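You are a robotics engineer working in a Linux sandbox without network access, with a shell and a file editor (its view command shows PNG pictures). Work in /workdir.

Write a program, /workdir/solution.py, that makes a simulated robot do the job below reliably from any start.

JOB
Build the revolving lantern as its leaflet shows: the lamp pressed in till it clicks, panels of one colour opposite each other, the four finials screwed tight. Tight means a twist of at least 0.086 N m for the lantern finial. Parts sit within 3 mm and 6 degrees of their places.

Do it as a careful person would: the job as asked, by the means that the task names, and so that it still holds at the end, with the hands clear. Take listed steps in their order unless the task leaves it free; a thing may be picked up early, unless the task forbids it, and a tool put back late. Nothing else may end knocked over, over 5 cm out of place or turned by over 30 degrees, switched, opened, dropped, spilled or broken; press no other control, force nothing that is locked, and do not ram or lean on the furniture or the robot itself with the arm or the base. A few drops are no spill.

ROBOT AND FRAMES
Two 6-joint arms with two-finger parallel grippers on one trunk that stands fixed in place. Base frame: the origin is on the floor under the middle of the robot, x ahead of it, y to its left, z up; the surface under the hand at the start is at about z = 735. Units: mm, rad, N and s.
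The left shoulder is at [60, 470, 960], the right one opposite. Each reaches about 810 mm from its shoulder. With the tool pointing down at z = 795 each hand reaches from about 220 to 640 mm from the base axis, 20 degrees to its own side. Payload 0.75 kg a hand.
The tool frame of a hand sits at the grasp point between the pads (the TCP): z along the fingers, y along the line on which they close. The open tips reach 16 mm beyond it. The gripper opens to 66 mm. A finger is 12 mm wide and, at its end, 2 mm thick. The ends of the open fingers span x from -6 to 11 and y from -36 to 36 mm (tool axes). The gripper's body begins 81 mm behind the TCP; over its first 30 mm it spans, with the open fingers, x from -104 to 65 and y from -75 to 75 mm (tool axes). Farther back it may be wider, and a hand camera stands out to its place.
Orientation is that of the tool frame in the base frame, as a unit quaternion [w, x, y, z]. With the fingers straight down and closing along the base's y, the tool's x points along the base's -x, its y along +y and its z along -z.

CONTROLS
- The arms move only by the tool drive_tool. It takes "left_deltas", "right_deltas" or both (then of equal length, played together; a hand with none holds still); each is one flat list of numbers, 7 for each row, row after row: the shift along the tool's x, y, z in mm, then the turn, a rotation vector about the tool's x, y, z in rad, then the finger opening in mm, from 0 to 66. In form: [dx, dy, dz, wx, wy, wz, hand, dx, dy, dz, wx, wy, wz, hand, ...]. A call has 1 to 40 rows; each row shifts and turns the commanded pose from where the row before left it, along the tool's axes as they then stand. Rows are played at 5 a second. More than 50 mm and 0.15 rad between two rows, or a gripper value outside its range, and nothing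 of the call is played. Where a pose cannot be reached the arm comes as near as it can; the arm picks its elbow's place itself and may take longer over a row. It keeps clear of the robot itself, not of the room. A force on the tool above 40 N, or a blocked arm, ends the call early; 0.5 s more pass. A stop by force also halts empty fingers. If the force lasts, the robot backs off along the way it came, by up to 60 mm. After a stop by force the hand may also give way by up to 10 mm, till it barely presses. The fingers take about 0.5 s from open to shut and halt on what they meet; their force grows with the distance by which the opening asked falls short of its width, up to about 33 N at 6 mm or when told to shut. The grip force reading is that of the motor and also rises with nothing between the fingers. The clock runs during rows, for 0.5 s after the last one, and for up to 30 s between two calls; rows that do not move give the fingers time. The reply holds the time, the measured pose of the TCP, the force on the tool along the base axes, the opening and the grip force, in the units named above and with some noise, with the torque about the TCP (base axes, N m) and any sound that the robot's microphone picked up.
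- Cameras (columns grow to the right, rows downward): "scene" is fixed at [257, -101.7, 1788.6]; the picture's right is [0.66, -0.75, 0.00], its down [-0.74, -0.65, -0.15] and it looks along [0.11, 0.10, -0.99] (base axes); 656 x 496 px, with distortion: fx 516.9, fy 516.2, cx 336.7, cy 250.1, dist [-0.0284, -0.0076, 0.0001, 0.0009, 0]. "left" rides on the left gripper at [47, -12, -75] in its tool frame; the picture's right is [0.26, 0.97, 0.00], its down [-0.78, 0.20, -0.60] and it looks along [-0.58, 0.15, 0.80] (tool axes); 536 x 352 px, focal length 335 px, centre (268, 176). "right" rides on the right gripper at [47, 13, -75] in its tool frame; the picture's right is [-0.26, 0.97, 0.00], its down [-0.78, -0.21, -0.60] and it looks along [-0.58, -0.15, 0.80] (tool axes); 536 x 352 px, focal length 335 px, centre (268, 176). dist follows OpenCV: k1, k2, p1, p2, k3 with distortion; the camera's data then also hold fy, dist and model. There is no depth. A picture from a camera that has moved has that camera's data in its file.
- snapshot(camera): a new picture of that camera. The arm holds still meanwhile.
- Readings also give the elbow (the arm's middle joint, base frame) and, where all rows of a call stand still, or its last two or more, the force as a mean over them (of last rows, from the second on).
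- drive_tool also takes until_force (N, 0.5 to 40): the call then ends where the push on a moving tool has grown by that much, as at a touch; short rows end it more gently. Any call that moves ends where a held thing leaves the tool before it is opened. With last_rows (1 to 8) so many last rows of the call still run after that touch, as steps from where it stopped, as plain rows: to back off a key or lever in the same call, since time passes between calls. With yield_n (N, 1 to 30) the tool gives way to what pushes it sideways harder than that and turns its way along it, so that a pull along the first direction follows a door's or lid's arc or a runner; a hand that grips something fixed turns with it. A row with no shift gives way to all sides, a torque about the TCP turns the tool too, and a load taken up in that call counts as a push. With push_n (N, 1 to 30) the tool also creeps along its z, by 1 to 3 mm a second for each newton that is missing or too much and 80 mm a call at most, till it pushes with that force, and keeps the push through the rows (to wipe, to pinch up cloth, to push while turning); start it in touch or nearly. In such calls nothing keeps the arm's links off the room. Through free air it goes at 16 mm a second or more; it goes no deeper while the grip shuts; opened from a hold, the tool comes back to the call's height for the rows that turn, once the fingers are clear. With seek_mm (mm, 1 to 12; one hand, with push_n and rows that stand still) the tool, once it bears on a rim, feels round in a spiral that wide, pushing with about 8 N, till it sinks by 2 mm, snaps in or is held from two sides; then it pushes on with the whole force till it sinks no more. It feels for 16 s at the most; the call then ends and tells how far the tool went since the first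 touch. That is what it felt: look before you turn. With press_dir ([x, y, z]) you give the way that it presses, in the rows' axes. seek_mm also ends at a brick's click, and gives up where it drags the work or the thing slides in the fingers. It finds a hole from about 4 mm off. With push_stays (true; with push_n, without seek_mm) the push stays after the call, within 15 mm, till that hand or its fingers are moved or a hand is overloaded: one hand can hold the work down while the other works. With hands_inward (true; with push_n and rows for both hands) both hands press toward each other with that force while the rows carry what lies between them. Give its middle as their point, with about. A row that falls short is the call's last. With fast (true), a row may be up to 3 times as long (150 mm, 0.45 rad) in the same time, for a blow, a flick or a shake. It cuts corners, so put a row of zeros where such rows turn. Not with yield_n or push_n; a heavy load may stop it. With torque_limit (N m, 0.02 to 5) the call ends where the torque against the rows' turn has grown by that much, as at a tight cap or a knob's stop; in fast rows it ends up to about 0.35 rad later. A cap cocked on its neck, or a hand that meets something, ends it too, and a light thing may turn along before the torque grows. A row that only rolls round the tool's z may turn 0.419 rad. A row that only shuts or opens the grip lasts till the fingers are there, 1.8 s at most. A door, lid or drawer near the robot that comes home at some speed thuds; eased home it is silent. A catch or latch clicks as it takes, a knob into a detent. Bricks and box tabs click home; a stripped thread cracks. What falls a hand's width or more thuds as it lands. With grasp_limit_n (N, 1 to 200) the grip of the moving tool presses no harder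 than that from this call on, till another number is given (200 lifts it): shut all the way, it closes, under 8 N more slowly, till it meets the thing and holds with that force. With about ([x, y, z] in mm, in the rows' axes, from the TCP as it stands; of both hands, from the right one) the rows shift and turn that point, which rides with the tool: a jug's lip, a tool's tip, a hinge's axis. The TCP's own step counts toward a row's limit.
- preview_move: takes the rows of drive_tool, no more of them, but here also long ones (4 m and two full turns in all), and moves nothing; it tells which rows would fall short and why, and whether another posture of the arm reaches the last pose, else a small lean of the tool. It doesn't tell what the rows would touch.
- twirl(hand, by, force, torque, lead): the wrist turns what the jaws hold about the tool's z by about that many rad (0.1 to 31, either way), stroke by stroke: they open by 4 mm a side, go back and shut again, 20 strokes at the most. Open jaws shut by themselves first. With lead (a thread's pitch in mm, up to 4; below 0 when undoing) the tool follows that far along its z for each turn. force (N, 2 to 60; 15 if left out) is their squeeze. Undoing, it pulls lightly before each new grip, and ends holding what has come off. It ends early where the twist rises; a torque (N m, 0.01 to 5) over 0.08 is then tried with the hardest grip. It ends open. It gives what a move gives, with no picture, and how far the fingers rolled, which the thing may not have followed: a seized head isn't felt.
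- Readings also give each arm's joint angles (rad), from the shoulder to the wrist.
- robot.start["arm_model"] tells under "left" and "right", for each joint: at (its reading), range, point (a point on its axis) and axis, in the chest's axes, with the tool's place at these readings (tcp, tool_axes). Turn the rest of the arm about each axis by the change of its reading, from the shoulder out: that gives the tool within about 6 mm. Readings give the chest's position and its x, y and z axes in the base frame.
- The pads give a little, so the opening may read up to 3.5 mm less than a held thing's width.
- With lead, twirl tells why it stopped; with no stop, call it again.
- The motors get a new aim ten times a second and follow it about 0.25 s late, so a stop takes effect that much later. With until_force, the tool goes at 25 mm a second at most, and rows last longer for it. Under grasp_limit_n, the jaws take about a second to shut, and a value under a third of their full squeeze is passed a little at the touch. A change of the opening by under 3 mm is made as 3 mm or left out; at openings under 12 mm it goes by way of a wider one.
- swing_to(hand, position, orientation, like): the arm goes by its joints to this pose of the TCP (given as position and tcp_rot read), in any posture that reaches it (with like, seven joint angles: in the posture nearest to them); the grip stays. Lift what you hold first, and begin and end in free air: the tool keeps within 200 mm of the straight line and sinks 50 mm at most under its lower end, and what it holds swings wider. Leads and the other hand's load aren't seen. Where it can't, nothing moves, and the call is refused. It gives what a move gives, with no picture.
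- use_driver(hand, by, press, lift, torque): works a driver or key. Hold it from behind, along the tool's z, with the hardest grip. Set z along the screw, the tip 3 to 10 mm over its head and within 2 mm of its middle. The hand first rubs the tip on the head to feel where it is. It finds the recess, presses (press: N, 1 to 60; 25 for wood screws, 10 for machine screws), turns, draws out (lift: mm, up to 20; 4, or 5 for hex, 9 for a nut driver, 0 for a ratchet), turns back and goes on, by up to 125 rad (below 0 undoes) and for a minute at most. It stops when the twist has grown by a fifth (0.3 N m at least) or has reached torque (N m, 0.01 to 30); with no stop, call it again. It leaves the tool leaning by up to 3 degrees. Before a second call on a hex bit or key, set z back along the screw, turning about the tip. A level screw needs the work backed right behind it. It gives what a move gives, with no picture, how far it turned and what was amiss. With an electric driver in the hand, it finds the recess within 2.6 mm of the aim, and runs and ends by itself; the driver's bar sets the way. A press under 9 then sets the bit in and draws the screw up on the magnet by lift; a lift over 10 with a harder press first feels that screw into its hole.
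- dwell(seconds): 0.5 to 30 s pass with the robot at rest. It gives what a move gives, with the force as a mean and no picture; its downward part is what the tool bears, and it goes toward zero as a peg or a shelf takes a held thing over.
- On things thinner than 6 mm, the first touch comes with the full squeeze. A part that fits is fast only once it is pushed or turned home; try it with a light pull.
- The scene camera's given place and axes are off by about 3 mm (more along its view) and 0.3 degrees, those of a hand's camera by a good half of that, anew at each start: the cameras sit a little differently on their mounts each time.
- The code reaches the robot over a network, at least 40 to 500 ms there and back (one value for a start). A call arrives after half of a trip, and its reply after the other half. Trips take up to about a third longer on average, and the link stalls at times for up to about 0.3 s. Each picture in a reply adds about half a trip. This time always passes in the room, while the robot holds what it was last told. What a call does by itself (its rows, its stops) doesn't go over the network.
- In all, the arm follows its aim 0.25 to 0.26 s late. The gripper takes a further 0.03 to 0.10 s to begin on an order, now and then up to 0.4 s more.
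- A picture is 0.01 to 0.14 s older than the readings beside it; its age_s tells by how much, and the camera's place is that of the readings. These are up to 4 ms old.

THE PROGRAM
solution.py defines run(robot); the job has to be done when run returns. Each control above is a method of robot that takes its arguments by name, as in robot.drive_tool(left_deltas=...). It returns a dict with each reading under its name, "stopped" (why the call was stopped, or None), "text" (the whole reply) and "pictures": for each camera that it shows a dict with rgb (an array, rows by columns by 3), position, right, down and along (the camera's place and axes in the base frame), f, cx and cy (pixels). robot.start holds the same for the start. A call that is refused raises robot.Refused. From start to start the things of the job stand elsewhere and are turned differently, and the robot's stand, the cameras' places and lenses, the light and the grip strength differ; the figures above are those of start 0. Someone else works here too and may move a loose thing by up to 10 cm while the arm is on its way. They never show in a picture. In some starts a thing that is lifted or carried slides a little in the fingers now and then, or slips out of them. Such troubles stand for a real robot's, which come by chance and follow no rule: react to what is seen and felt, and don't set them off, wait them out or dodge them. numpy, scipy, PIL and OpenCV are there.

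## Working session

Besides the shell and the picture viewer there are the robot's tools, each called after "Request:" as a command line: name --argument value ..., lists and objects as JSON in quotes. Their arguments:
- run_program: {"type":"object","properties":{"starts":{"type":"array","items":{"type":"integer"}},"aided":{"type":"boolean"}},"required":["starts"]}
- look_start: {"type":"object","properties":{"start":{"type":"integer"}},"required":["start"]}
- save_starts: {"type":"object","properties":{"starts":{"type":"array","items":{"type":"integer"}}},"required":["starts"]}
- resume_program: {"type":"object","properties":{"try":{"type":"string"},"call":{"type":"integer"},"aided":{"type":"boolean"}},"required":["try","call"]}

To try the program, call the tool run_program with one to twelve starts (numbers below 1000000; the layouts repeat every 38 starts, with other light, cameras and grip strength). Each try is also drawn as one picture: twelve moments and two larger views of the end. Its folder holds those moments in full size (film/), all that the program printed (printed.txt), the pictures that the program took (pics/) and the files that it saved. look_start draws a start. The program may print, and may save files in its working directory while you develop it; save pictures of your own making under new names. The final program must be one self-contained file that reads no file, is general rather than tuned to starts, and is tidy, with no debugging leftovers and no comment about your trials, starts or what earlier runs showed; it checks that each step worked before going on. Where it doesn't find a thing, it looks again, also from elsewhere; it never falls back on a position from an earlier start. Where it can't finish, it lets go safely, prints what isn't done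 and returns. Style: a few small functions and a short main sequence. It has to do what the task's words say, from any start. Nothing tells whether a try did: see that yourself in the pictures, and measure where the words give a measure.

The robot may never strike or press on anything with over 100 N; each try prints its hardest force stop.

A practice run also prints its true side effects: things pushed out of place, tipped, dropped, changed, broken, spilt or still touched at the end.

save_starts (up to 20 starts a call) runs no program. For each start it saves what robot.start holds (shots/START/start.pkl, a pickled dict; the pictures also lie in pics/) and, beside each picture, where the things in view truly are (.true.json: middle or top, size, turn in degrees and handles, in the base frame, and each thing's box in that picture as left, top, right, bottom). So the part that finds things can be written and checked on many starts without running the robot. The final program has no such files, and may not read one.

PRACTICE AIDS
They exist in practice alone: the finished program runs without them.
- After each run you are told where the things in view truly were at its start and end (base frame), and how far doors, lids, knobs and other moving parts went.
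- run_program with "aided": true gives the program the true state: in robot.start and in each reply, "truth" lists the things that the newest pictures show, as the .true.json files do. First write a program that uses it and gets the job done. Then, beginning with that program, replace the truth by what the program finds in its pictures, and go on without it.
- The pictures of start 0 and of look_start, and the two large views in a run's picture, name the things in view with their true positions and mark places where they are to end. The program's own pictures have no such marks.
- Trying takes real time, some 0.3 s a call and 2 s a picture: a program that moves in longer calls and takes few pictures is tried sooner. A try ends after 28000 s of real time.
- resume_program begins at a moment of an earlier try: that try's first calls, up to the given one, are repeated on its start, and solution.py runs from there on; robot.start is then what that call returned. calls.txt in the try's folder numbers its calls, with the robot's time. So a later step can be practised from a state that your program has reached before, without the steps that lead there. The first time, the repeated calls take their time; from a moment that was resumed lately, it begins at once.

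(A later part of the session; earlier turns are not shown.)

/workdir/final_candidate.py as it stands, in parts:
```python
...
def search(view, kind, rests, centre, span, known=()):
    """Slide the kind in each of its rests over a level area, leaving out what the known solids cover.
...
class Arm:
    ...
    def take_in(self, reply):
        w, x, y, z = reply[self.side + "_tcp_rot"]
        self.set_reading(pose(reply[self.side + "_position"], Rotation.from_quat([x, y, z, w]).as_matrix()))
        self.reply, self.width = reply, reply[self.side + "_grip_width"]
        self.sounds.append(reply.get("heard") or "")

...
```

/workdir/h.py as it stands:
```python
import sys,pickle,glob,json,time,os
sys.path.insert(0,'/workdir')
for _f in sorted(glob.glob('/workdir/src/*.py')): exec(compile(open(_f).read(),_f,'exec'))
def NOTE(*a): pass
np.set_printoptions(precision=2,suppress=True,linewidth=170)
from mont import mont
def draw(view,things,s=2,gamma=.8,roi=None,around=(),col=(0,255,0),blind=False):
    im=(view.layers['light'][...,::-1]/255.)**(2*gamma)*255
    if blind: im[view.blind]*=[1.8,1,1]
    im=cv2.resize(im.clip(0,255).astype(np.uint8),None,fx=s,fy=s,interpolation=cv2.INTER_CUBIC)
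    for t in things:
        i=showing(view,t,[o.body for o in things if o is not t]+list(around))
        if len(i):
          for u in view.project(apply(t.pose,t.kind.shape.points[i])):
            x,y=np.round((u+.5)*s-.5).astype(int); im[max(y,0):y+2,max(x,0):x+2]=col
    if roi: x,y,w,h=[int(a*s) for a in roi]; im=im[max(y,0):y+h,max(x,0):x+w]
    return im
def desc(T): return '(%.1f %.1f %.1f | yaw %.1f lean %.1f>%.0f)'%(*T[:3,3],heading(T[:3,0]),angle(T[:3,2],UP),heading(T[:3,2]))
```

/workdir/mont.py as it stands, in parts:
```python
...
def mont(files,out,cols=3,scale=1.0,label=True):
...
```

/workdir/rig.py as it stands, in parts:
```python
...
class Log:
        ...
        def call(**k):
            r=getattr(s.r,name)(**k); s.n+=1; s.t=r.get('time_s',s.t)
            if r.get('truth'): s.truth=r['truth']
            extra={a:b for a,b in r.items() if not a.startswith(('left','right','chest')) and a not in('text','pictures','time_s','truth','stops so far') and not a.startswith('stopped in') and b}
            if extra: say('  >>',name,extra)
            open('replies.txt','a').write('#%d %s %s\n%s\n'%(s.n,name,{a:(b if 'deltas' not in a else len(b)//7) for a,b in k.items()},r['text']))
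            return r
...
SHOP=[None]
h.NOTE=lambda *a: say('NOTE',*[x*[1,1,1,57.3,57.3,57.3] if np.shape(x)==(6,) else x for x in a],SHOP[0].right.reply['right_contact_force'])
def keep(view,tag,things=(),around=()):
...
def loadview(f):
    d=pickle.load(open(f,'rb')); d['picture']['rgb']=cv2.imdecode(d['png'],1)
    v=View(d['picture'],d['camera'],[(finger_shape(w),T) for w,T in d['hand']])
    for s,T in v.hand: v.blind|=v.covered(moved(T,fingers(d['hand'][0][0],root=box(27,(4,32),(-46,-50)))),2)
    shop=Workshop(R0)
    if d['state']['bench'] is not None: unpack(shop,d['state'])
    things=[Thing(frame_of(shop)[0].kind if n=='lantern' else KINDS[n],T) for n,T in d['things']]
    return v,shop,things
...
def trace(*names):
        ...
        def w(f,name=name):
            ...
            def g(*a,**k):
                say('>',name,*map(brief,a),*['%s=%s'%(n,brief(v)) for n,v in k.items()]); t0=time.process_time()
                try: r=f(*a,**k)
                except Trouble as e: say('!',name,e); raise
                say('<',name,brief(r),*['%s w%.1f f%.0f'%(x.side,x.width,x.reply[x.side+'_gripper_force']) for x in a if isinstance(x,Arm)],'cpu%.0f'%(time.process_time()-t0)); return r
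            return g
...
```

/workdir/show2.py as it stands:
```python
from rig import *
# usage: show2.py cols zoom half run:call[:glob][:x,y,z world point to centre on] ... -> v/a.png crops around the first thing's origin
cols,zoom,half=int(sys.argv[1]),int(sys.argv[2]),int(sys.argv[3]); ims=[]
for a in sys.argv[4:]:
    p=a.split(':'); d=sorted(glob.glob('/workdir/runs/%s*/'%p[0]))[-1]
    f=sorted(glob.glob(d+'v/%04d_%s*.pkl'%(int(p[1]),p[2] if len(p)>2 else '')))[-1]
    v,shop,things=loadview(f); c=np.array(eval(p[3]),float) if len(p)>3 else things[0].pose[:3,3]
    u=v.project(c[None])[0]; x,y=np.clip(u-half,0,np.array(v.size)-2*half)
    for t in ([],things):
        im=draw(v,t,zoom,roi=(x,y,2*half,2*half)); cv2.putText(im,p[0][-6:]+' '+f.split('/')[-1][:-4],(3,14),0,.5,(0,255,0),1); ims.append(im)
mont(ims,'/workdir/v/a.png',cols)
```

```bash
cd /workdir && sed -n '/STEP 9 /,$p' runs/031_start19/log.txt | grep -v "  search" | cut -c1-210 | head -44
```

```text
[471 925s] === STEP 9 slide in a panel cpu 136
[471 925s] > plan_passing  panel[494. 211. 796.] ..
[471 925s] < plan_passing G(left [496.9 249.6 803.4] tilt52 w3) cpu2
[471 925s] > pick  panel[494. 211. 796.] G(left [496.9 249.6 803.4] tilt52 w3)
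[473 935s]   fit v473 panel 0.65 (495.9 210.5 744.7 | yaw 84.9 lean 2.9>-12) d[ 4. -1.  0.]
[478 941s] < pick None cpu0
[483 960s]   fit v483 panel 0.87 (324.4 -63.7 887.1 | yaw 150.8 lean 3.1>50) d[ -1.2  -1.6 -13.5]
[483 960s] NOTE grip panel 0.87 [-10.52   2.07   8.    -1.39  -0.48  -2.94] [ -2.9  -3.9 -13.5] [-6.7, -8.5, -4.1]
[495 978s]   fit v495 lantern 0.81 (371.7 -162.9 745.1 | yaw -3.8 lean 0.1>-41) d[ 0.5  0.1 -0. ]
[495 978s]   fit v[494, 495] panel 0.32 (370.7 -218.7 913.1 | yaw 176.8 lean 1.9>-152) d[-0.9  1.3 -0.9]; lantern 0.83 (371.1 -162.4 744.2 | yaw -3.9 lean 0.3>47) d[-0.5  0.6  0.2]
[498 981s]   fit v498 lantern 0.79 (371.0 -162.4 744.2 | yaw -3.9 lean 0.4>43) d[-0.1  0.   0. ]
[498 981s]   fit v[497, 498] panel 0.38 (366.8 -219.2 884.6 | yaw 176.6 lean 1.6>5) d[-1.2  0.3 -1.7]; lantern 0.87 (371.2 -161.9 744.5 | yaw -3.9 lean 0.1>-130) d[0.2 0.4 0.5]
[501 984s]   fit v501 lantern 0.81 (371.6 -162.2 744.2 | yaw -4.0 lean 0.2>-127) d[ 0.4 -0.3 -0.3]
[501 984s]   fit v[500, 501] panel 0.36 (364.6 -213.9 883.3 | yaw 176.3 lean 1.2>-0) d[ 0.9 -0.1  1.3]; lantern 0.82 (371.2 -161.9 744.8 | yaw -4.2 lean 0.2>136) d[-0.5  0.3  0.8]
[504 989s] NOTE peck [0 0] [-0.34 -0.31  3.77  0.12 -0.19  0.22] [1.3, 1.2, 8.8]
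[506 989s]   fit v506 lantern 0.79 (371.8 -162.5 744.4 | yaw -4.3 lean 0.2>148) d[ 0.6 -0.5 -0.4]
[506 989s]   fit v[505, 506] panel 0.41 (364.7 -212.9 878.1 | yaw 176.3 lean 1.3>18) d[ 0.8 -0.4  1.6]; lantern 0.87 (370.7 -162.0 745.4 | yaw -4.3 lean 0.2>180) d[-1.3  0.4  1.4]
[506 989s] NOTE height 102.9 [  0.49  -0.33 101.75  -0.41   1.48   0.58] [1.3, 1.2, 8.8]
[509 991s]   fit v509 lantern 0.78 (370.8 -161.8 745.2 | yaw -4.3 lean 0.3>-165) d[ 0.1  0.2 -0.2]
[509 991s]   fit v[508, 509] panel 0.37 (364.1 -211.6 886.7 | yaw 175.6 lean 1.4>-4) d[ 1.   0.3 -1.1]; lantern 0.86 (370.7 -161.9 745.4 | yaw -4.4 lean 0.3>-159) d[-0.2 -0.2  1.4]
[511 995s] NOTE peck [0 0] [ 1.63 -1.4   3.41  0.44 -0.1  -0.18] [4.4, 1.5, 9.2]
[513 995s]   fit v513 lantern 0.78 (370.0 -160.8 745.7 | yaw -4.3 lean 0.4>-147) d[-0.8  1.   0.4]
[513 995s]   fit v[512, 513] panel 0.38 (369.3 -214.1 876.7 | yaw 175.3 lean 1.4>-21) d[-3.  -0.4  2.3]; lantern 0.92 (371.1 -161.9 745.2 | yaw -4.0 lean 0.1>-159) d[ 1.1 -1.1  1.2]
[513 995s] NOTE height 101.8 [  4.32  -3.08 100.7    0.46   1.45  -0.76] [4.4, 1.5, 9.2]
[514 1000s] NOTE height 28.8 [13.36  3.32 25.49  2.77 -3.4  -0.47] [1.2, -1.4, 29.5]
[516 1000s]   fit v516 lantern 0.51 (362.9 -164.9 744.8 | yaw -6.5 lean 0.4>130) d[-8.3 -2.8 -0.4]
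[516 1000s]   fit v[515, 516] panel 0.32 (375.4 -204.3 801.5 | yaw 173.0 lean 4.0>-48) d[ 6.3 -1.1  0.6]; lantern 0.86 (361.5 -163.8 744.0 | yaw -7.0 lean 0.2>72) d[-1.3  1.2  0. ]
[516 1000s] NOTE height 28.9 [24.66  3.3  26.45  3.18  2.65 -0.07] [1.2, -1.4, 29.5]
[517 1003s] NOTE height 29.2 [19.73  3.84 24.68  3.35 -4.73 -1.28] [6.8, 0.1, 23.1]
[519 1003s]   fit v519 lantern 0.49 (358.5 -160.5 745.6 | yaw -9.2 lean 0.7>126) d[-3.3  3.5  1.6]
[519 1003s]   fit v[518, 519] panel 0.36 (376.9 -203.8 798.7 | yaw 170.5 lean 3.9>-112) d[3.7 0.  1.4]; lantern 0.80 (360.8 -163.0 745.0 | yaw -7.8 lean 0.2>-176) d[ 2.3 -2.6  1. ]
[519 1003s] NOTE height 23.3 [20.72  2.45 22.5   3.62 -1.18 -1.67] [6.8, 0.1, 23.1]
[522 1008s]   fit v522 lantern 0.86 (355.1 -165.9 744.2 | yaw -8.3 lean 0.6>-33) d[-5.5 -3.  -0.8]
[522 1008s]   fit v[521, 522] panel 0.27 (354.1 -216.6 882.3 | yaw 171.7 lean 1.7>133) d[ 0.5 -0.9  2.4]; lantern 0.94 (353.5 -164.2 744.8 | yaw -9.0 lean 0.1>48) d[-1.6  1.7  0.8]
[523 1011s] NOTE TROUBLE the panel sits askew in the hand [0.6, 0.0, -3.8]
[526 1016s]   fit v526 lantern 0.75 (354.0 -163.5 743.3 | yaw -9.3 lean 0.2>-133) d[ 1.2 -1.7 -1.7]
[530 1023s]   fit v530 lantern 0.86 (355.1 -165.6 744.0 | yaw -8.3 lean 0.7>-37) d[ 1.4 -2.2  0.8]
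[530 1023s]   fit v[529, 530] panel 0.35 (348.2 -222.3 905.6 | yaw 169.9 lean 2.4>149) d[-0.4 -0.8  0.6]; lantern 0.91 (353.8 -164.0 744.6 | yaw -8.9 lean 0.1>50) d[-1.2  1.7  0.6]
[533 1025s]   fit v533 lantern 0.85 (353.5 -163.8 744.7 | yaw -8.8 lean 0.1>11) d[-0.3  0.2  0.1]
[533 1025s]   fit v[532, 533] panel 0.34 (344.2 -221.8 882.5 | yaw 171.7 lean 0.5>28) d[ 1.3 -0.1  2.4]; lantern 0.94 (353.6 -163.7 745.0 | yaw -9.1 lean 0.1>66) d[0.  0.1 1. ]
[538 1030s]   fit v538 lantern 0.86 (353.8 -163.8 745.1 | yaw -9.1 lean 0.1>75) d[ 0.2 -0.1  0.1]
[538 1030s]   fit v[537, 538] panel 0.26 (345.3 -216.4 886.2 | yaw 171.1 lean 0.0>28) d[ 0.4 -0.1  0.5]; lantern 0.93 (354.2 -164.0 744.7 | yaw -9.1 lean 0.1>104) d[ 0.4 -0.1  0.7]
[539 1032s] NOTE TROUBLE the panel sits askew in the hand [0.7, -1.2, -3.4]
[542 1037s]   fit v542 lantern 0.77 (354.5 -163.2 743.4 | yaw -9.3 lean 0.2>-131) d[ 2.  -1.9 -1.6]
```

```bash
cd /workdir && cat > show3.py <<'EOF'
from rig import *
# usage: show3.py cols scale run:call[:glob] ... -> v/a.png whole pictures with the fitted things
cols,scale=int(sys.argv[1]),float(sys.argv[2]); ims=[]
for a in sys.argv[3:]:
    p=a.split(':'); d=sorted(glob.glob('/workdir/runs/%s/'%p[0].replace('-','_start')))[-1]
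    f=sorted(glob.glob(d+'v/%04d_%s*.pkl'%(int(p[1]),p[2] if len(p)>2 else '')))[-1]
    v,shop,things=loadview(f); im=cv2.resize(draw(v,things,2),None,fx=scale,fy=scale,interpolation=cv2.INTER_AREA)
    cv2.putText(im,p[0]+' '+f.split('/')[-1][:-4],(3,14),0,.5,(0,255,0),1); ims.append(im)
mont(ims,'/workdir/v/a.png',cols)
EOF
python show3.py 2 0.75 031-15:556 031-15:564 031-15:577 031-15:605; grep -A3 -E "^#56[5-9] |^#570 " runs/031_start15/replies.txt | cut -c1-330 | head -30
```

```text
#565 drive_tool {'right_deltas': 2}
time_s: 922.1
left_position: [413.8, -81.2, 972.9]
left_tcp_rot: [-0.463, -0.484, 0.651, -0.357]
--
#566 drive_tool {'right_deltas': 4}
time_s: 923.5
left_position: [413.6, -81.3, 972.7]
left_tcp_rot: [-0.463, -0.484, 0.651, -0.356]
--
#567 drive_tool {'right_deltas': 1}
time_s: 924.4
left_position: [413.6, -81.2, 972.5]
left_tcp_rot: [-0.463, -0.485, 0.651, -0.356]
--
#568 drive_tool {'right_deltas': 2, 'grasp_limit_n': 200.0}
time_s: 925.6
left_position: [413.6, -81.2, 972.2]
left_tcp_rot: [-0.463, -0.485, 0.651, -0.356]
--
#569 drive_tool {'right_deltas': 2}
time_s: 926.8
left_position: [413.7, -80.9, 972.1]
left_tcp_rot: [-0.463, -0.485, 0.651, -0.356]
--
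#570 drive_tool {'right_deltas': 3}
time_s: 928.0
left_position: [413.7, -80.9, 971.9]
left_tcp_rot: [-0.463, -0.485, 0.651, -0.356]
```

View /workdir/v/a.png

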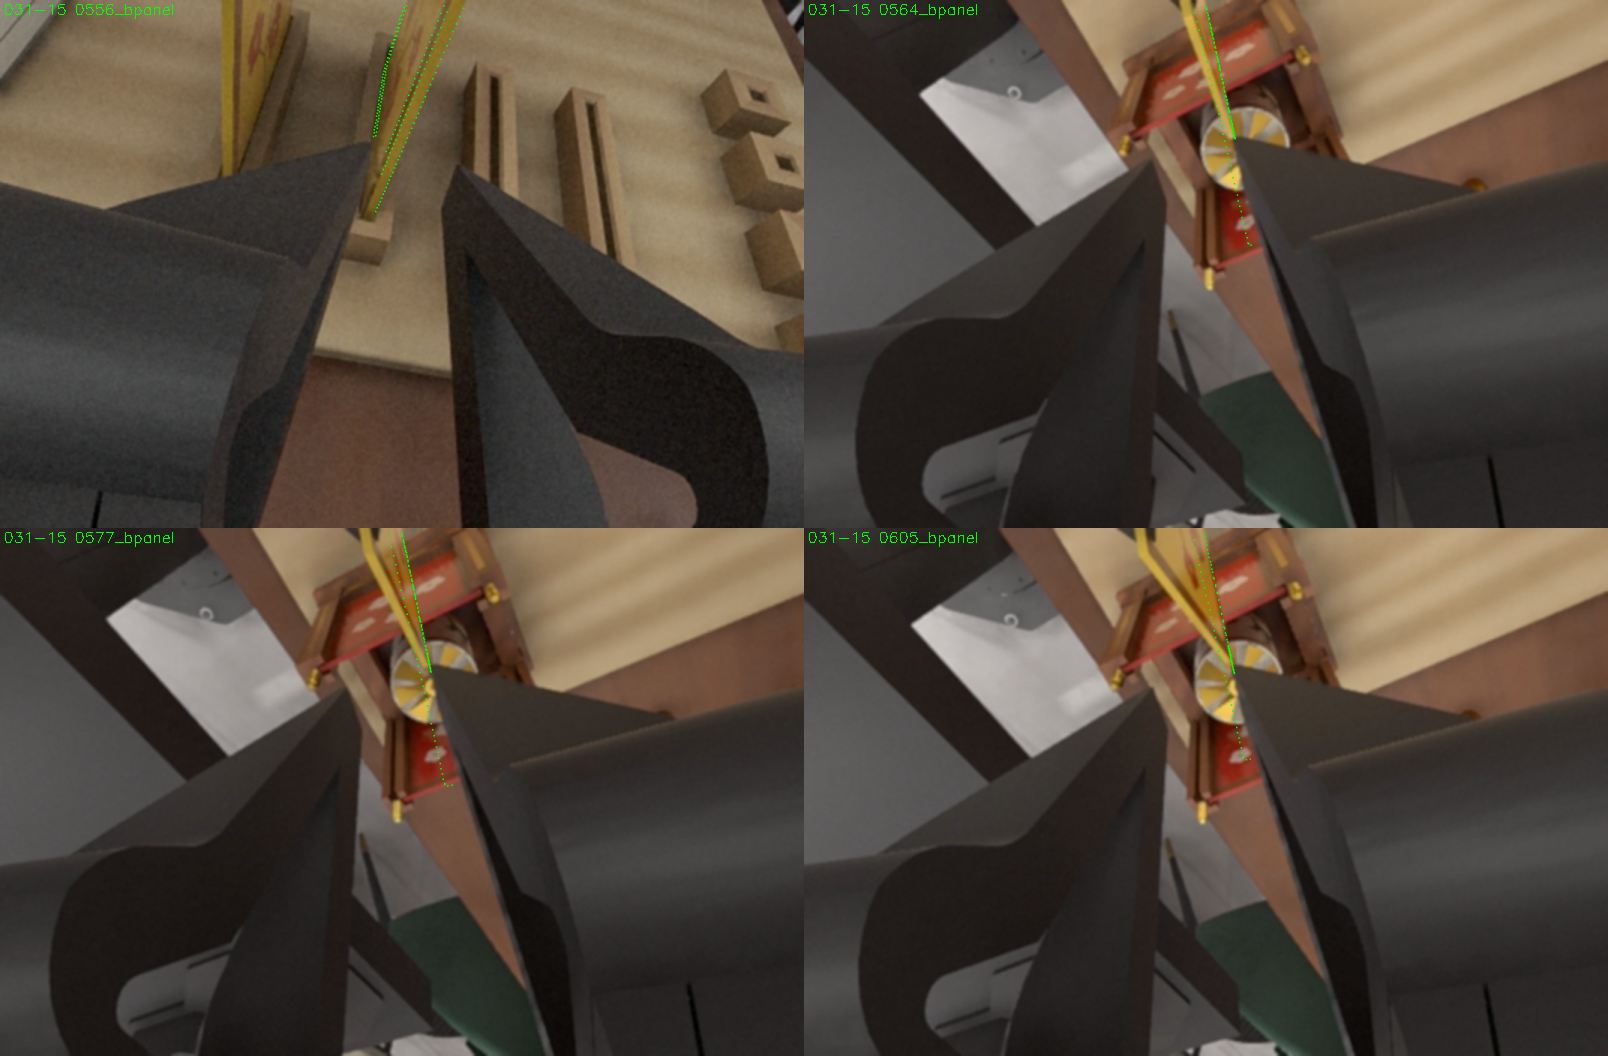

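```bash
cd /workdir && python show3.py 3 0.55 031-19:473 031-19:483 031-19:494:panel 031-19:495:panel 031-19:512:panel 031-19:513:panel; cat > rr.py <<'EOF'
import sys,re
# usage: rr.py run-start first last side
d='/workdir/runs/%s/replies.txt'%sys.argv[1].replace('-','_start'); a,b=int(sys.argv[2]),int(sys.argv[3]); side=sys.argv[4]
for blk in re.split(r'(?m)^(?=#\d+ )',open(d).read())[1:]:
    n=int(blk[1:].split()[0])
    if a<=n<=b:
        g=lambda k:(re.search(r'(?m)^%s: (.*)$'%k,blk) or [0,''])[1]
        print(blk.split('\n')[0][:70].replace("'",'').replace('_deltas','').replace('drive_tool','d'),g('time_s'),g(side+'_position'),'F',g(side+'_contact_force'),'w',g(side+'_grip_width'),g(side+'_gripper_force'),g('heard'),g('stopped')[:60])
EOF
python rr.py 031-15 555 564 left; python rr.py 031-19 472 486 left
```

```text
#555 d {left: 29} 903.3 [601.2, 251.9, 848.6] F [-8.5, 0.5, 2.4] w 16.4 0.1  
#556 snapshot {camera: left}   F  w    
#557 d {left: 2} 904.5 [600.2, 211.4, 831.4] F [-11.1, 1.6, 3.2] w 16.4 0.0  
#558 d {left: 4} 905.9 [601.4, 187.9, 821.2] F [-9.3, 3.0, 2.3] w 16.4 0.1  
#559 d {left: 2, grasp_limit_n: 200.0} 907.1 [601.6, 187.7, 820.9] F [-11.4, 3.1, 4.1] w 2.1 23.6  
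#560 d {left: 4} 908.5 [600.7, 188.1, 851.5] F [10.3, -2.2, -5.2] w 2.1 24.2  
#561 d {right: 12} 911.6 [600.5, 188.2, 851.9] F [9.7, -1.6, -3.5] w 2.1 23.5  
#562 d {left: 17} 915.9 [413.3, -81.4, 974.8] F [0.6, -1.5, 3.2] w 1.9 24.4  
#563 d {right: 21} 920.8 [413.8, -81.3, 973.3] F [0.2, -0.9, 1.6] w 1.9 23.7  
#564 snapshot {camera: right}   F  w    
#472 d {left: 28} 934.6 [493.2, 304.1, 842.9] F [1.4, 0.7, 1.8] w 16.1 0.1  
#473 snapshot {camera: left}   F  w    
#474 d {left: 2} 936.2 [491.4, 268.1, 817.3] F [-5.4, 1.2, 2.5] w 16.1 0.1  
#475 d {left: 4} 937.7 [488.9, 247.7, 799.0] F [-5.8, 2.4, 2.7] w 16.1 0.1  
#476 d {left: 1} 938.6 [488.7, 247.2, 799.7] F [-6.4, -0.6, 1.7] w 16.1 0.1  
#477 d {left: 1} 939.6 [491.1, 247.4, 799.3] F [-6.9, 0.5, 2.7] w 16.1 0.0  
#478 d {left: 2, grasp_limit_n: 200.0} 940.9 [490.7, 247.6, 799.1] F [-4.0, 0.9, 3.7] w 1.8 32.7  
#479 d {left: 4} 942.5 [491.7, 247.4, 828.2] F [4.7, -0.5, -4.3] w 3.5 0.6  
#480 d {left: 40} 951.5 [388.5, 72.7, 947.0] F [4.5, -5.5, -1.2] w 1.8 32.4  
#481 d {left: 15} 955.3 [293.4, -40.7, 960.9] F [0.3, -1.7, 3.0] w 1.8 32.7  
#482 d {right: 21} 960.5 [292.6, -40.8, 959.2] F [0.0, -0.6, 1.7] w 1.8 32.8  
#483 snapshot {camera: right}   F  w    
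#484 d {right: 2} 962.2 [292.4, -40.8, 958.8] F [0.7, 0.5, 2.2] w 1.8 32.4  
#485 d {right: 4} 963.7 [292.2, -40.7, 958.5] F [0.4, -0.4, 2.0] w 1.8 32.7  
#486 d {right: 1} 964.7 [292.1, -40.7, 958.3] F [0.3, -1.0, 2.5] w 1.8 32.7  
```

View /workdir/v/a.png

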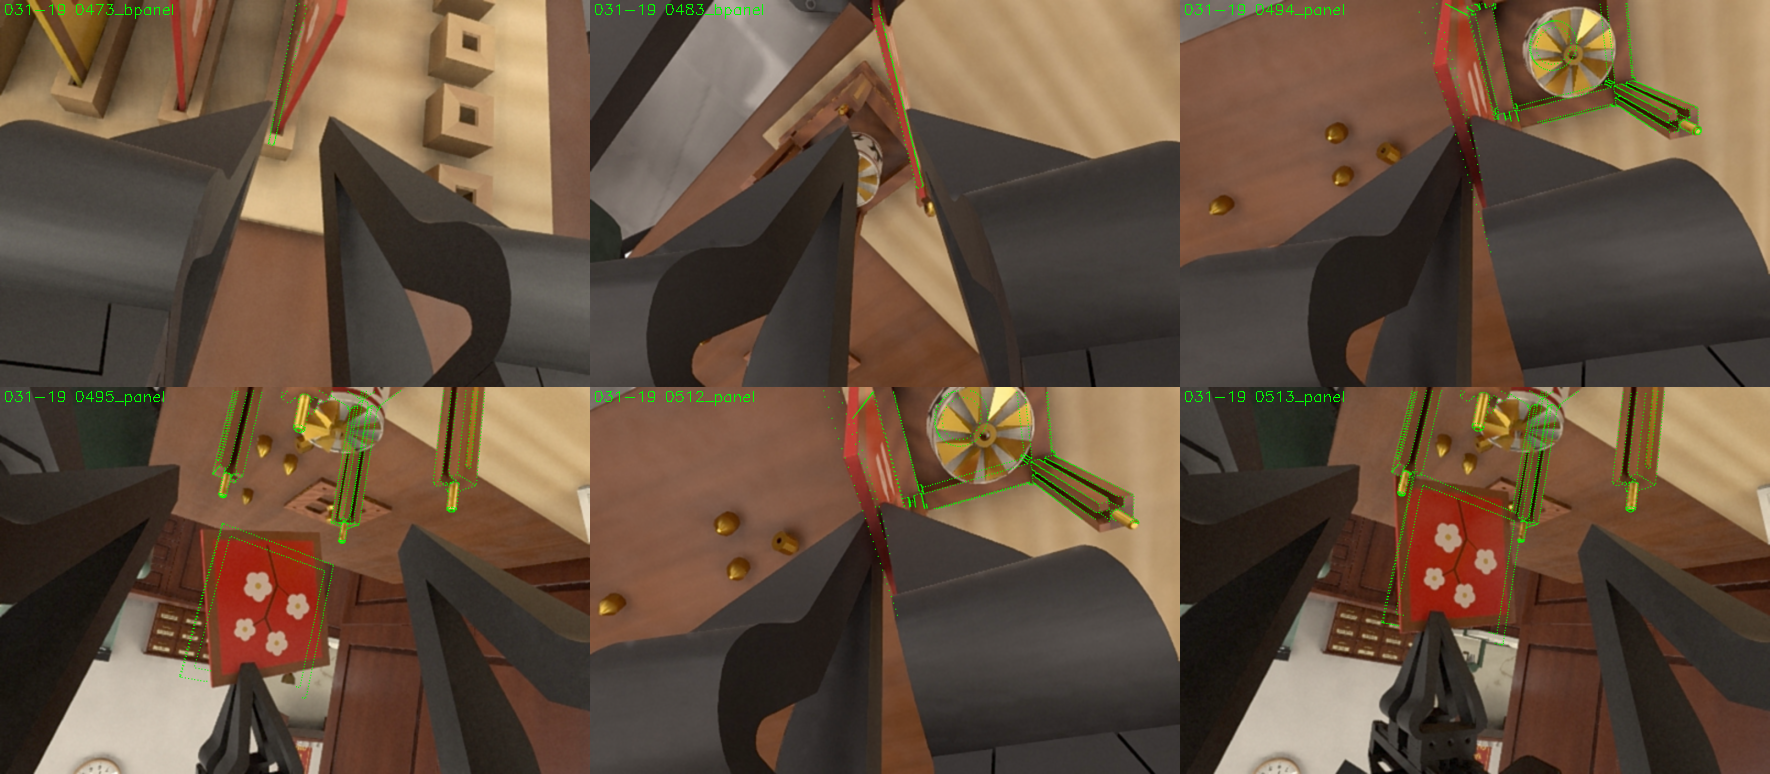

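```bash
cd /workdir && grep -B9 -A3 "TROUBLE" runs/031_start16/log.txt | grep -v "  search" | cut -c1-200 | head -50
```

```text
[522 918s] NOTE left panel 0.87 [-0.06  0.33  0.23  0.5   0.18  0.17] [0.1, -1.2, -3.6]
[522 918s] SAVED 12
[522 918s] === STEP 12 slide in a panel cpu 81
[522 918s] > plan_passing  panel[660. 101. 796.] ..
[522 918s] < plan_passing G(left [657.8 140.1 822.2] tilt68 w3) cpu0
[522 918s] > pick  panel[660. 101. 796.] G(left [657.8 140.1 822.2] tilt68 w3)
[524 924s]   fit v524 panel 0.96 (658.8 100.3 744.9 | yaw 91.7 lean 3.8>-177) d[-4.8 -0.6 -0.1]
[527 929s] < pick None cpu0
[529 932s]   >> drive_tool {'stopped': 'stopped in row 4 (left hand): the force on the tool passed its limit at 40 N (the readings are from after the stop); the commanded pose is now the measured one'
[529 932s] NOTE TROUBLE the left arm was stopped: stopped in row 4 (left hand): the force on the tool passed its limit at 40 N (the readings are from after the stop); the commanded pose is now the mea
[532 936s]   fit v532 lantern 0.21 (414.7 -262.1 743.9 | yaw 23.9 lean 0.2>-105) d[  4.2 -10.2   0. ]
--
[672 1172s] === STEP 16 put a finial on cpu 97
[674 1176s]   fit v674 finial 0.63 (425.2 -443.3 735.7 | yaw -3.7 lean 0.5>-160) d[-0.   0.6  0.7]
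[674 1176s] > next_move  finial[ 425. -443.  745.]
[674 1176s] < next_move None cpu0
[674 1176s] > pick  finial[ 425. -443.  745.] G(right [ 425.1 -443.3  753. ] tilt0 w18)
[676 1179s]   fit v676 finial 0.64 (425.4 -443.9 734.1 | yaw -3.9 lean 1.4>-169) d[ 0.1 -0.7 -1.6]
[681 1184s]   >> drive_tool {'stopped': 'stopped in row 1 (right hand): the force on the tool passed its limit at 40 N (the readings are from after the stop); the commanded pose is now the measured on
[683 1187s] ! pick the right arm was stopped: stopped in row 1 (right hand): the force on the tool passed its limit at 40 N (the readings are from after the stop); the commanded pose is now the measur
[683 1187s] NOTE TROUBLE the right arm was stopped: stopped in row 1 (right hand): the force on the tool passed its limit at 40 N (the readings are from after the stop); the commanded pose is now the 
[685 1190s]   fit v685 lantern 0.65 (410.2 -275.1 743.6 | yaw 8.0 lean 0.0>83) d[-2.1 -0.6 -0.4]
[687 1196s]   fit v687 finial 0.57 (425.1 -443.5 735.5 | yaw 0.1 lean 0.7>-170) d[-0.3  0.4  0.5]
[687 1196s] > next_move  finial[ 425. -444.  744.]
[687 1196s] < next_move None cpu0
[687 1196s] > pick  finial[ 425. -444.  744.] G(right [ 424.9 -443.6  753. ] tilt0 w18)
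[689 1198s]   fit v689 finial 0.65 (425.3 -443.9 734.4 | yaw -0.1 lean 1.5>173) d[ 0.1 -0.3 -1.1]
[694 1204s]   >> drive_tool {'stopped': 'stopped in row 1 (right hand): the force on the tool passed its limit at 40 N (the readings are from after the stop); the commanded pose is now the measured on
[696 1207s] ! pick the right arm was stopped: stopped in row 1 (right hand): the force on the tool passed its limit at 40 N (the readings are from after the stop); the commanded pose is now the measur
[696 1207s] NOTE TROUBLE the right arm was stopped: stopped in row 1 (right hand): the force on the tool passed its limit at 40 N (the readings are from after the stop); the commanded pose is now the 
[698 1210s]   fit v698 lantern 0.64 (410.1 -275.4 743.4 | yaw 8.0 lean 0.1>64) d[-1.2 -0.2 -0.2]
```

```bash
cd /workdir && grep -B4 -A1 "TROUBLE" runs/031_start10/log.txt | cut -c1-180; echo; grep -B4 "TROUBLE" runs/031_start20/log.txt | cut -c1-180; echo;  grep -B4 "TROUBLE" runs/031_start11/log.txt | cut -c1-180; echo; grep -B4 "TROUBLE the finial" runs/031_start15/log.txt | cut -c1-180
```

```text
[909 1412s]   >> drive_tool {'stopped': 'stopped in row 29 (right hand): the held thing left the tool; the commanded pose is now the measured one'}
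[909 1412s] NOTE roll 38.74 0 2.86 0.0 [-1.19  3.31 18.52] [-2.1, -3.0, -0.9]
[912 1415s]   fit v912 finial 0.07 (288.9 -156.6 888.5 | yaw 111.5 lean 0.4>-4) d[-0.3 -7.3 -0. ]
[912 1415s] NOTE sight [-0.3 -7.4 -0. ] 4193 0.0025707788 [0.8, 0.4, 0.0]
[912 1415s] NOTE TROUBLE the finial doesn't show between the fingers [0.8, 0.4, 0.0]
[916 1419s]   search v916 lantern 0.51 0.44 0.43 0.42 (341.9 -194.1 744.0 | yaw 84.0 lean 0.0>0)

[253 588s] < next_move (G(right [ 393.5 -317.1  762. ] tilt0 w18), (371.8 -468.3 735.0 | yaw 0.0 lean 0.0>0)) cpu0
[253 588s] > pick  finial[ 393. -317.  753.] G(right [ 393.5 -317.1  762. ] tilt0 w18)
[255 592s]   fit v255 finial 0.34 (390.9 -318.2 743.6 | yaw -0.0 lean 0.2>171) d[-2.7 -1.1 -0.4]
[255 592s] ! pick the finial isn't where it was
[255 592s] NOTE TROUBLE the finial isn't where it was [4.9, 3.3, -2.7]
--
[271 626s] < next_move (G(right [ 391.1 -317.4  762. ] tilt0 w18), (371.8 -468.3 735.0 | yaw 0.0 lean 0.0>0)) cpu0
[271 626s] > pick  finial[ 391. -317.  753.] G(right [ 391.1 -317.4  762. ] tilt0 w18)
[273 632s]   fit v273 finial 0.28 (390.8 -317.6 743.4 | yaw -1.0 lean 0.2>-91) d[-0.3 -0.2 -0.5]
[273 632s] ! pick the finial isn't where it was
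[273 632s] NOTE TROUBLE the finial isn't where it was [0.0, -0.3, -4.1]

[88 176s] < next_move (G(left [526.9  93.3 768.2] tilt32 w3), (419.2 -107.3 758.0 | yaw 45.0 lean 90.0>45)) cpu35
[88 176s] > pick  lamp[575.  76. 757.] G(left [526.9  93.3 768.2] tilt32 w3)
[91 216s]   fit v91 lamp 0.72 (594.0 66.6 756.8 | yaw 155.4 lean 89.0>156) d[-0.8 -0.3 -0. ]
[96 222s] ! pick the fingers missed the lamp
[96 222s] NOTE TROUBLE the fingers missed the lamp [4.5, -1.7, 1.3]

[49 112s] > pick  finial[ 339. -227.  752.] G(right [ 338.5 -227.   762. ] tilt0 w18)
[51 116s]   fit v51 finial 0.93 (342.3 -219.6 751.5 | yaw -148.8 lean 89.9>-123) d[-1.1 -0.2 -0.6]
[56 121s] < pick None cpu0
[58 124s]   >> drive_tool {'stopped': 'stopped in row 4 (right hand): the held thing left the tool; the commanded pose is now the measured one'}
[58 124s] NOTE TROUBLE the finial slipped from the right hand [-1.4, 1.1, 1.9]
--
[163 290s] < next_move (G(right [ 459.7 -417.6  756.5] tilt0 w18), (455.8 -401.3 744.2 | yaw 45.0 lean 90.0>45)) cpu0
[163 290s] > pick  finial[ 460. -418.  743.] G(right [ 459.7 -417.6  756.5] tilt0 w18)
[165 297s]   fit v165 finial 0.21 (464.1 -425.2 743.4 | yaw 114.0 lean 89.8>125) d[-0.8 -0.3 -0. ]
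[165 297s] ! pick the finial isn't where it was
[165 297s] NOTE TROUBLE the finial isn't where it was [6.5, -0.4, -1.9]
--
[215 380s] < next_move (G(right [ 458.5 -416.   754.1] tilt15 w18), (478.2 -452.5 744.2 | yaw 45.0 lean 90.0>45)) cpu1
[215 380s] > pick  finial[ 460. -419.  744.] G(right [ 458.5 -416.   754.1] tilt15 w18)
[217 389s]   fit v217 finial 0.22 (464.7 -425.7 743.6 | yaw 121.2 lean 89.8>126) d[-0.3  0.2 -0. ]
[217 389s] ! pick the finial isn't where it was
[217 389s] NOTE TROUBLE the finial isn't where it was [6.4, 1.7, -2.9]
--
[233 414s] > pick  finial[541.  48. 752.] G(right [537.1  39.5 761.8] tilt45 w18)
[235 417s]   fit v235 finial 0.56 (546.4 59.5 750.6 | yaw -110.0 lean 89.4>-118) d[ 0.8  3.1 -1.2]
[238 421s] < pick None cpu0
[239 423s]   >> drive_tool {'stopped': 'stopped in row 5 (right hand): the held thing left the tool; the commanded pose is now the measured one'}
[239 423s] NOTE TROUBLE the finial slipped from the right hand [-2.6, -0.8, 0.5]
```

```bash
cd /workdir && python rr.py 031-16 525 531 left; grep -A14 "TROUBLE the left" runs/031_start16/log.txt | cut -c1-150 | tail -13; python rr.py 031-16 675 683 right; sed -n '/STEP 19/,/STEP 20/p' runs/031_start10/log.txt | grep -E "NOTE (roll|sight)|>>" | cut -c1-130 | head -30; python show2.py 6 3 45 031_start20:255 031_start20:273 031_start15:165 031_start15:217 031_start17:277 031_start16:676
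```

```text
#525 d {left: 2} 925.9 [633.9, 152.6, 826.2] F [-11.0, 2.9, 2.2] w 18.6 0.0  
#526 d {left: 4} 927.5 [644.6, 133.4, 816.7] F [-10.5, 3.3, 3.8] w 18.6 0.0  
#527 d {left: 2, grasp_limit_n: 200.0} 928.8 [645.5, 133.5, 817.0] F [-6.0, 2.0, 2.0] w 4.8 32.9  
#528 d {left: 4} 930.3 [642.1, 135.8, 818.7] F [29.0, -9.5, -17.5] w 4.2 33.5  
#529 d {left: 11} 931.8 [591.6, 97.2, 827.2] F [-13.7, 2.6, 3.3] w 2.1 32.8  
#530 d {left: 4} 933.4 [602.5, 111.2, 860.8] F [11.2, -4.2, -5.4] w 1.8 33.2  
#531 d {right: 7} 935.6 [602.3, 111.3, 861.0] F [7.1, -1.6, -4.3] w 1.8 32.8  
[532 936s]   fit v532 lantern 0.21 (414.7 -262.1 743.9 | yaw 23.9 lean 0.2>-105) d[  4.2 -10.2   0. ]
[534 940s]   search v534 lantern 0.43 0.41 0.37 0.37 (410.7 -271.1 743.9 | yaw 12.0 lean 0.0>0)
[534 940s]   fit v534 lantern 0.51 (412.9 -277.1 743.9 | yaw 12.8 lean 0.3>-19) d[ 2.3 -6.   0. ]
[537 949s]   fit v537 panel 0.87 (338.2 -57.2 894.5 | yaw 61.1 lean 0.6>-116) d[ 0.2 -0.  -0.8]
[537 949s] NOTE grip panel 0.87 [-0.45 -0.21  0.3   0.06 -0.44 -0.3 ] [ 0.2  0.4 -0.8] [1.7, 1.7, 2.4]
[549 968s]   fit v549 lantern 0.81 (410.8 -274.0 744.6 | yaw 8.3 lean 0.3>-160) d[-2.3  3.1  0.7]
[549 968s]   fit v[548, 549] panel 0.92 (453.9 -268.5 909.0 | yaw 102.9 lean 0.6>-40) d[-1.1 -0.1 -0.4]; lantern 0.61 (410.0 -274.2 743.4 | yaw 8.5 le
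[552 970s]   fit v552 lantern 0.86 (410.1 -274.2 743.5 | yaw 8.5 lean 0.3>-132) d[0.  0.  0.1]
[552 970s]   fit v[551, 552] panel 0.95 (451.0 -268.7 884.4 | yaw 98.7 lean 0.2>132) d[-0.4  0.   0.2]; lantern 0.59 (410.3 -274.6 743.5 | yaw 8.5 lea
[557 974s]   fit v557 lantern 0.86 (410.4 -274.8 743.5 | yaw 8.6 lean 0.2>-140) d[ 0.1 -0.1  0. ]
[557 974s]   fit v[556, 557] panel 0.93 (457.4 -267.8 884.2 | yaw 98.2 lean 0.3>115) d[-0.2  0.  -0.4]; lantern 0.68 (410.1 -274.7 743.6 | yaw 8.4 lea
[560 978s] NOTE peck [0 0] [ 0.2   0.48 -0.39  0.08  0.14  0.13] [0.3, -0.6, 2.2]
[562 978s]   fit v562 lantern 0.84 (410.2 -275.1 743.5 | yaw 8.4 lean 0.1>-167) d[ 0.2 -0.3 -0.1]
#675 d {right: 4} 1178.6 [417.4, -443.5, 823.0] F [6.2, 0.5, -2.8] w 30.6 0.0  
#676 snapshot {camera: right}   F  w    
#677 d {right: 2} 1180.0 [417.7, -443.7, 782.4] F [0.7, 0.0, 2.4] w 30.6 0.0  
#678 d {right: 4} 1181.5 [418.4, -444.1, 760.1] F [-5.8, -0.4, 20.9] w 30.6 0.0  
#679 d {right: 1} 1182.3 [418.5, -444.2, 760.0] F [-9.2, -0.1, 26.7] w 30.9 0.2  
#680 d {right: 1} 1183.2 [418.6, -444.2, 759.9] F [-9.0, -1.0, 33.7] w 30.6 0.0  
#681 d {right: 1} 1184.4 [418.4, -444.1, 760.1] F [1.3, 1.0, 2.4] w 30.9 0.8  
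#682 d {right: 2} 1185.5 [418.4, -444.1, 760.2] F [0.5, -0.4, 1.7] w 30.9 0.2  
#683 d {right: 3} 1186.8 [415.1, -443.7, 819.9] F [-0.4, -1.2, -4.1] w 30.6 0.1  
[848 1297s] NOTE roll 2.99 0 2.99 16.6 [ 3.02  0.77 16.6 ] [-2.6, -3.9, -0.8]
[851 1301s] NOTE sight [-1.2  1.6 -0.2] 4268 0.91356415 [2.7, 5.1, -1.1]
[855 1307s] NOTE roll 7.68 0 4.69 16.7 [-1.   -0.15 16.4 ] [-0.2, 0.3, 6.4]
[858 1311s] NOTE sight [ 1.1 -0.9 -0.2] 4373 0.9202305 [-2.3, -2.9, 0.1]
[861 1318s] NOTE roll 12.4 0 4.72 16.6 [ 0.09  1.06 17.34] [-1.1, -0.8, 0.0]
[864 1322s] NOTE sight [-0.7 -0.1 -0.1] 4230 0.9169806 [-2.4, -2.3, -0.2]
[869 1329s] NOTE roll 17.09 0 4.69 16.7 [ 0.62  0.15 17.21] [0.2, 1.0, 4.3]
[872 1333s] NOTE sight [ 0.3 -1.1 -0.2] 4074 0.9140292 [0.8, 1.2, 0.8]
[877 1342s] NOTE roll 21.79 0 4.7 16.7 [ 0.51  1.03 17.5 ] [-0.1, 0.7, -0.1]
[880 1345s] NOTE sight [-0.2  0.1 -0.1] 4132 0.9216176 [-0.7, -1.1, 0.4]
[884 1351s] NOTE roll 26.48 0 4.69 16.8 [ 0.84  0.24 18.71] [0.4, 2.0, 2.2]
[887 1355s] NOTE sight [ 0.4 -0.3 -0.1] 4056 0.9113117 [-3.0, -3.8, -0.9]
[893 1370s] NOTE roll 31.18 0 4.7 16.8 [ 0.75  0.33 18.7 ] [0.5, 2.1, 7.1]
[896 1373s] NOTE sight [ 0.1 -0.1 -0.1] 4159 0.9134851 [-3.8, -3.8, -1.3]
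[902 1392s] NOTE roll 35.88 0 4.7 17.7 [ 1.18  0.2  19.65] [0.7, 1.2, 7.2]
[905 1396s] NOTE sight [ 0.1 -0.4 -0.2] 4200 0.9145691 [-2.0, -2.0, -0.1]
[909 1412s]   >> drive_tool {'stopped': 'stopped in row 29 (right hand): the held thing left the tool; the commanded pose is now t
[909 1412s] NOTE roll 38.74 0 2.86 0.0 [-1.19  3.31 18.52] [-2.1, -3.0, -0.9]
[912 1415s] NOTE sight [-0.3 -7.4 -0. ] 4193 0.0025707788 [0.8, 0.4, 0.0]
[918 1423s] NOTE sight [ 0.4 -0.  -0.1] 2175 0.9239855 [-3.5, -5.5, -1.7]
[922 1427s] NOTE sight [0.1 0.1 0. ] 4241 0.9344461 [3.2, 5.2, -1.5]
[927 1432s]   >> drive_tool {'stopped': 'stopped in row 3 (right hand): the torque grew by the amount asked; the commanded pose is
[927 1432s] NOTE roll 0.2 1 0.18 17.8 [ 0.02 -0.05 20.61] [-0.9, -0.8, 0.0]
[928 1433s]   >> drive_tool {'stopped': 'stopped in row 3 (right hand): the torque grew by the amount asked; the commanded pose is
[928 1433s] NOTE roll 0.4 2 0.05 17.8 [-0.02 -0.13 20.69] [-0.7, -0.8, 1.1]
[929 1434s]   >> drive_tool {'stopped': 'stopped in row 4 (right hand): the torque grew by the amount asked; the commanded pose is
[929 1434s] NOTE roll 0.6 3 0.04 17.8 [-0.09 -0.33 20.69] [0.2, -0.7, 0.3]
[932 1436s] NOTE sight [-0.1 -0.7 -0.1] 2214 0.8957736 [-0.3, 0.2, -3.8]
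```

View /workdir/v/a.png

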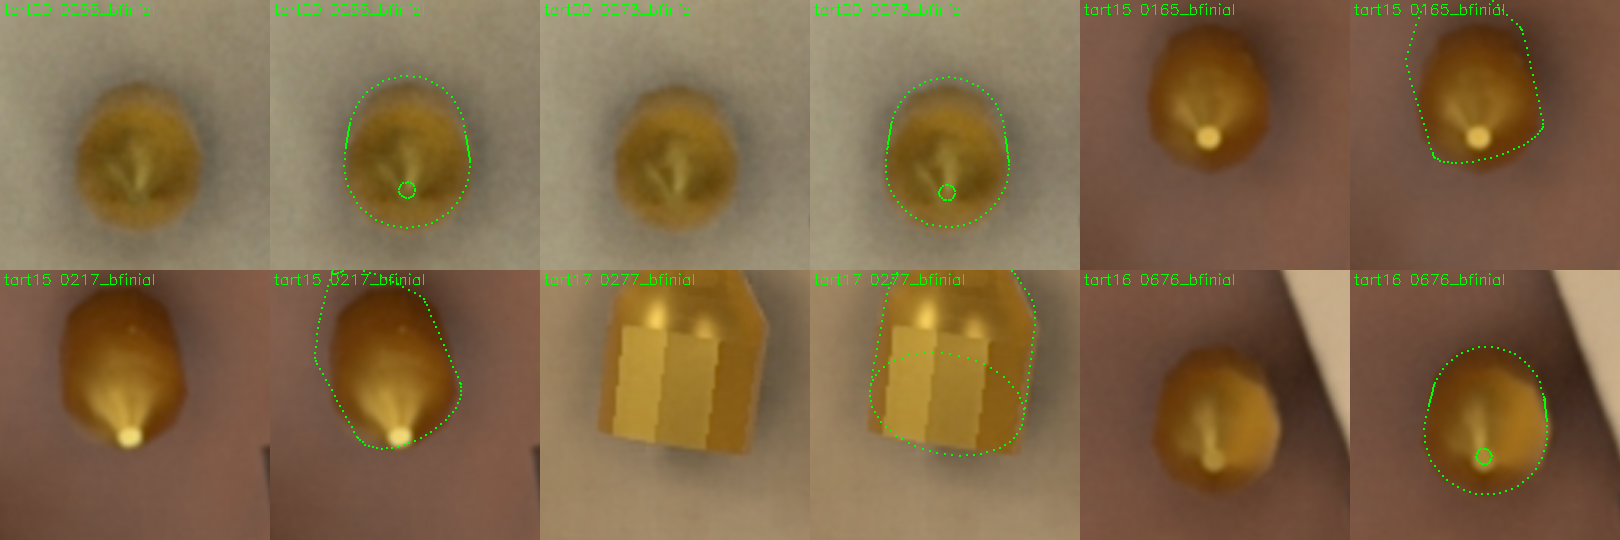

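```bash
cd /workdir && cat > t8.py <<'EOF'
import re,glob,numpy as np,collections
def replies(d):
    R={}
    for blk in re.split(r'(?m)^(?=#\d+ )',open(d+'replies.txt').read())[1:]:
        n=int(blk[1:].split()[0]); R[n]={k:v for k,v in re.findall(r'(?m)^([\w ]+): (.*)$',blk)}; R[n]['call']=blk.split('\n')[0]
    return R
share=collections.defaultdict(list)
for d in sorted(glob.glob('runs/03[01]_start*/')):
    R=replies(d); L=open(d+'log.txt').read(); out=[]
    for m in re.finditer(r'> pick  (panel|post)\[ *(\d+)\. +(-?\d+)\..*G\(left \[.*?\] tilt(\d+).*\n(?:.*\n){1,2}?\[(\d+) \d+s\] < pick',L):
        n=int(m[5]); a,b=eval(R[n]['left_position']),eval(R[n+1]['left_position']); w=float(R[n]['left_grip_width'])
        if b[2]-a[2]<26 or (m[1]=='panel' and w>2.6): out.append('%s(%s,%s) t%s w%.1f up%.0f'%(m[1],m[2],m[3],m[4],w,b[2]-a[2]))
    slack=[]
    for n in sorted(R):
        for s in('left','right'):
            if n-1 in R and all(s+'_gripper_force' in R[k] for k in(n-1,n)) and float(R[n-1][s+'_gripper_force'])>5 and float(R[n][s+'_gripper_force'])<3 and float(R[n][s+'_grip_width'])<float(R[n-1][s+'_grip_width'])+5: slack.append('%d%s'%(n,s[0]))
    big=[(k,'%s'%np.round(eval('['+re.sub(r'(?<=[\d.]) +',',',v.strip())+']'))) for k,v in re.findall(r'NOTE grip (panel|post) \S+ \[.*?\] \[(.*?)\]',L) if np.abs(eval('['+re.sub(r'(?<=[\d.]) +',',',v.strip())+']')).max()>5.5]
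    print(d[5:-1],out,slack,big[:4])
    if '031' in d:
        for k,q in re.findall(r'fit v\[\d+, \d+\] (\w+) (\S+)',L): share[k].append((float(q),d[14:-1]))
for k,v in share.items(): v.sort(); print(k,len(v),np.percentile([q for q,_ in v],[5,25,50,75]).round(2),[x for x in v if x[1]!='19'][:5])
EOF
python t8.py
```

```text
030_start0 [] ['352l'] [('post', '[-0. -1. -7.]'), ('panel', '[0. 1. 6.]')]
030_start2 [] [] []
030_start3 [] [] [('panel', '[ 0.  6. -4.]')]
030_start4 ['panel(655,192) t60 w2.7 up29'] [] [('panel', '[-7.  0.  1.]'), ('panel', '[ 1.  7. -0.]'), ('panel', '[-6.  4.  2.]'), ('panel', '[-2. -6.  1.]')]
030_start5 [] [] []
030_start6 [] [] []
030_start7 [] [] []
030_start8 ['panel(661,177) t60 w3.0 up30'] [] []
031_start10 [] [] [('panel', '[ 4. -1. -8.]')]
031_start11 [] [] [('panel', '[  6.  -1. -11.]')]
031_start12 [] [] []
031_start13 [] [] []
031_start14 [] [] [('panel', '[ 10.  -3. -14.]')]
031_start15 [] [] [('panel', '[  4.  -1. -11.]'), ('panel', '[  5.  -1. -12.]'), ('panel', '[  0.   2. -10.]')]
031_start16 ['panel(660,101) t68 w4.8 up2'] [] [('panel', '[  1.  -0. -12.]')]
031_start17 [] ['150r'] []
031_start18 [] [] [('panel', '[ 9. -5. -8.]'), ('panel', '[  7.  -1. -11.]')]
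031_start19 [] ['479l'] [('panel', '[ -3.  -4. -14.]')]
031_start20 [] [] [('panel', '[  6.  -2. -15.]'), ('panel', '[-1. -5. -6.]')]
031_start9 ['panel(621,74) t68 w2.8 up30'] [] [('panel', '[ 1.  2. -7.]'), ('panel', '[  2.   3. -13.]'), ('panel', '[-1.  4. -6.]')]
lamp 27 [0.5  0.57 0.61 0.66] [(0.48, '15'), (0.5, '18'), (0.51, '16'), (0.52, '15'), (0.57, '15')]
drum 51 [0.59 0.62 0.67 0.7 ] [(0.54, '14'), (0.59, '14'), (0.59, '15'), (0.59, '18'), (0.6, '14')]
post 108 [0.65 0.74 0.79 0.83] [(0.6, '15'), (0.61, '20'), (0.63, '15'), (0.63, '20'), (0.64, '15')]
panel 162 [0.33 0.54 0.86 0.93] [(0.51, '20'), (0.52, '20'), (0.54, '14'), (0.54, '14'), (0.54, '20')]
roof 21 [0.69 0.73 0.76 0.79] [(0.69, '10'), (0.69, '18'), (0.73, '10'), (0.73, '10'), (0.73, '18')]
finial 92 [0.49 0.59 0.63 0.66] [(0.46, '16'), (0.46, '20'), (0.47, '16'), (0.48, '20'), (0.48, '20')]
```

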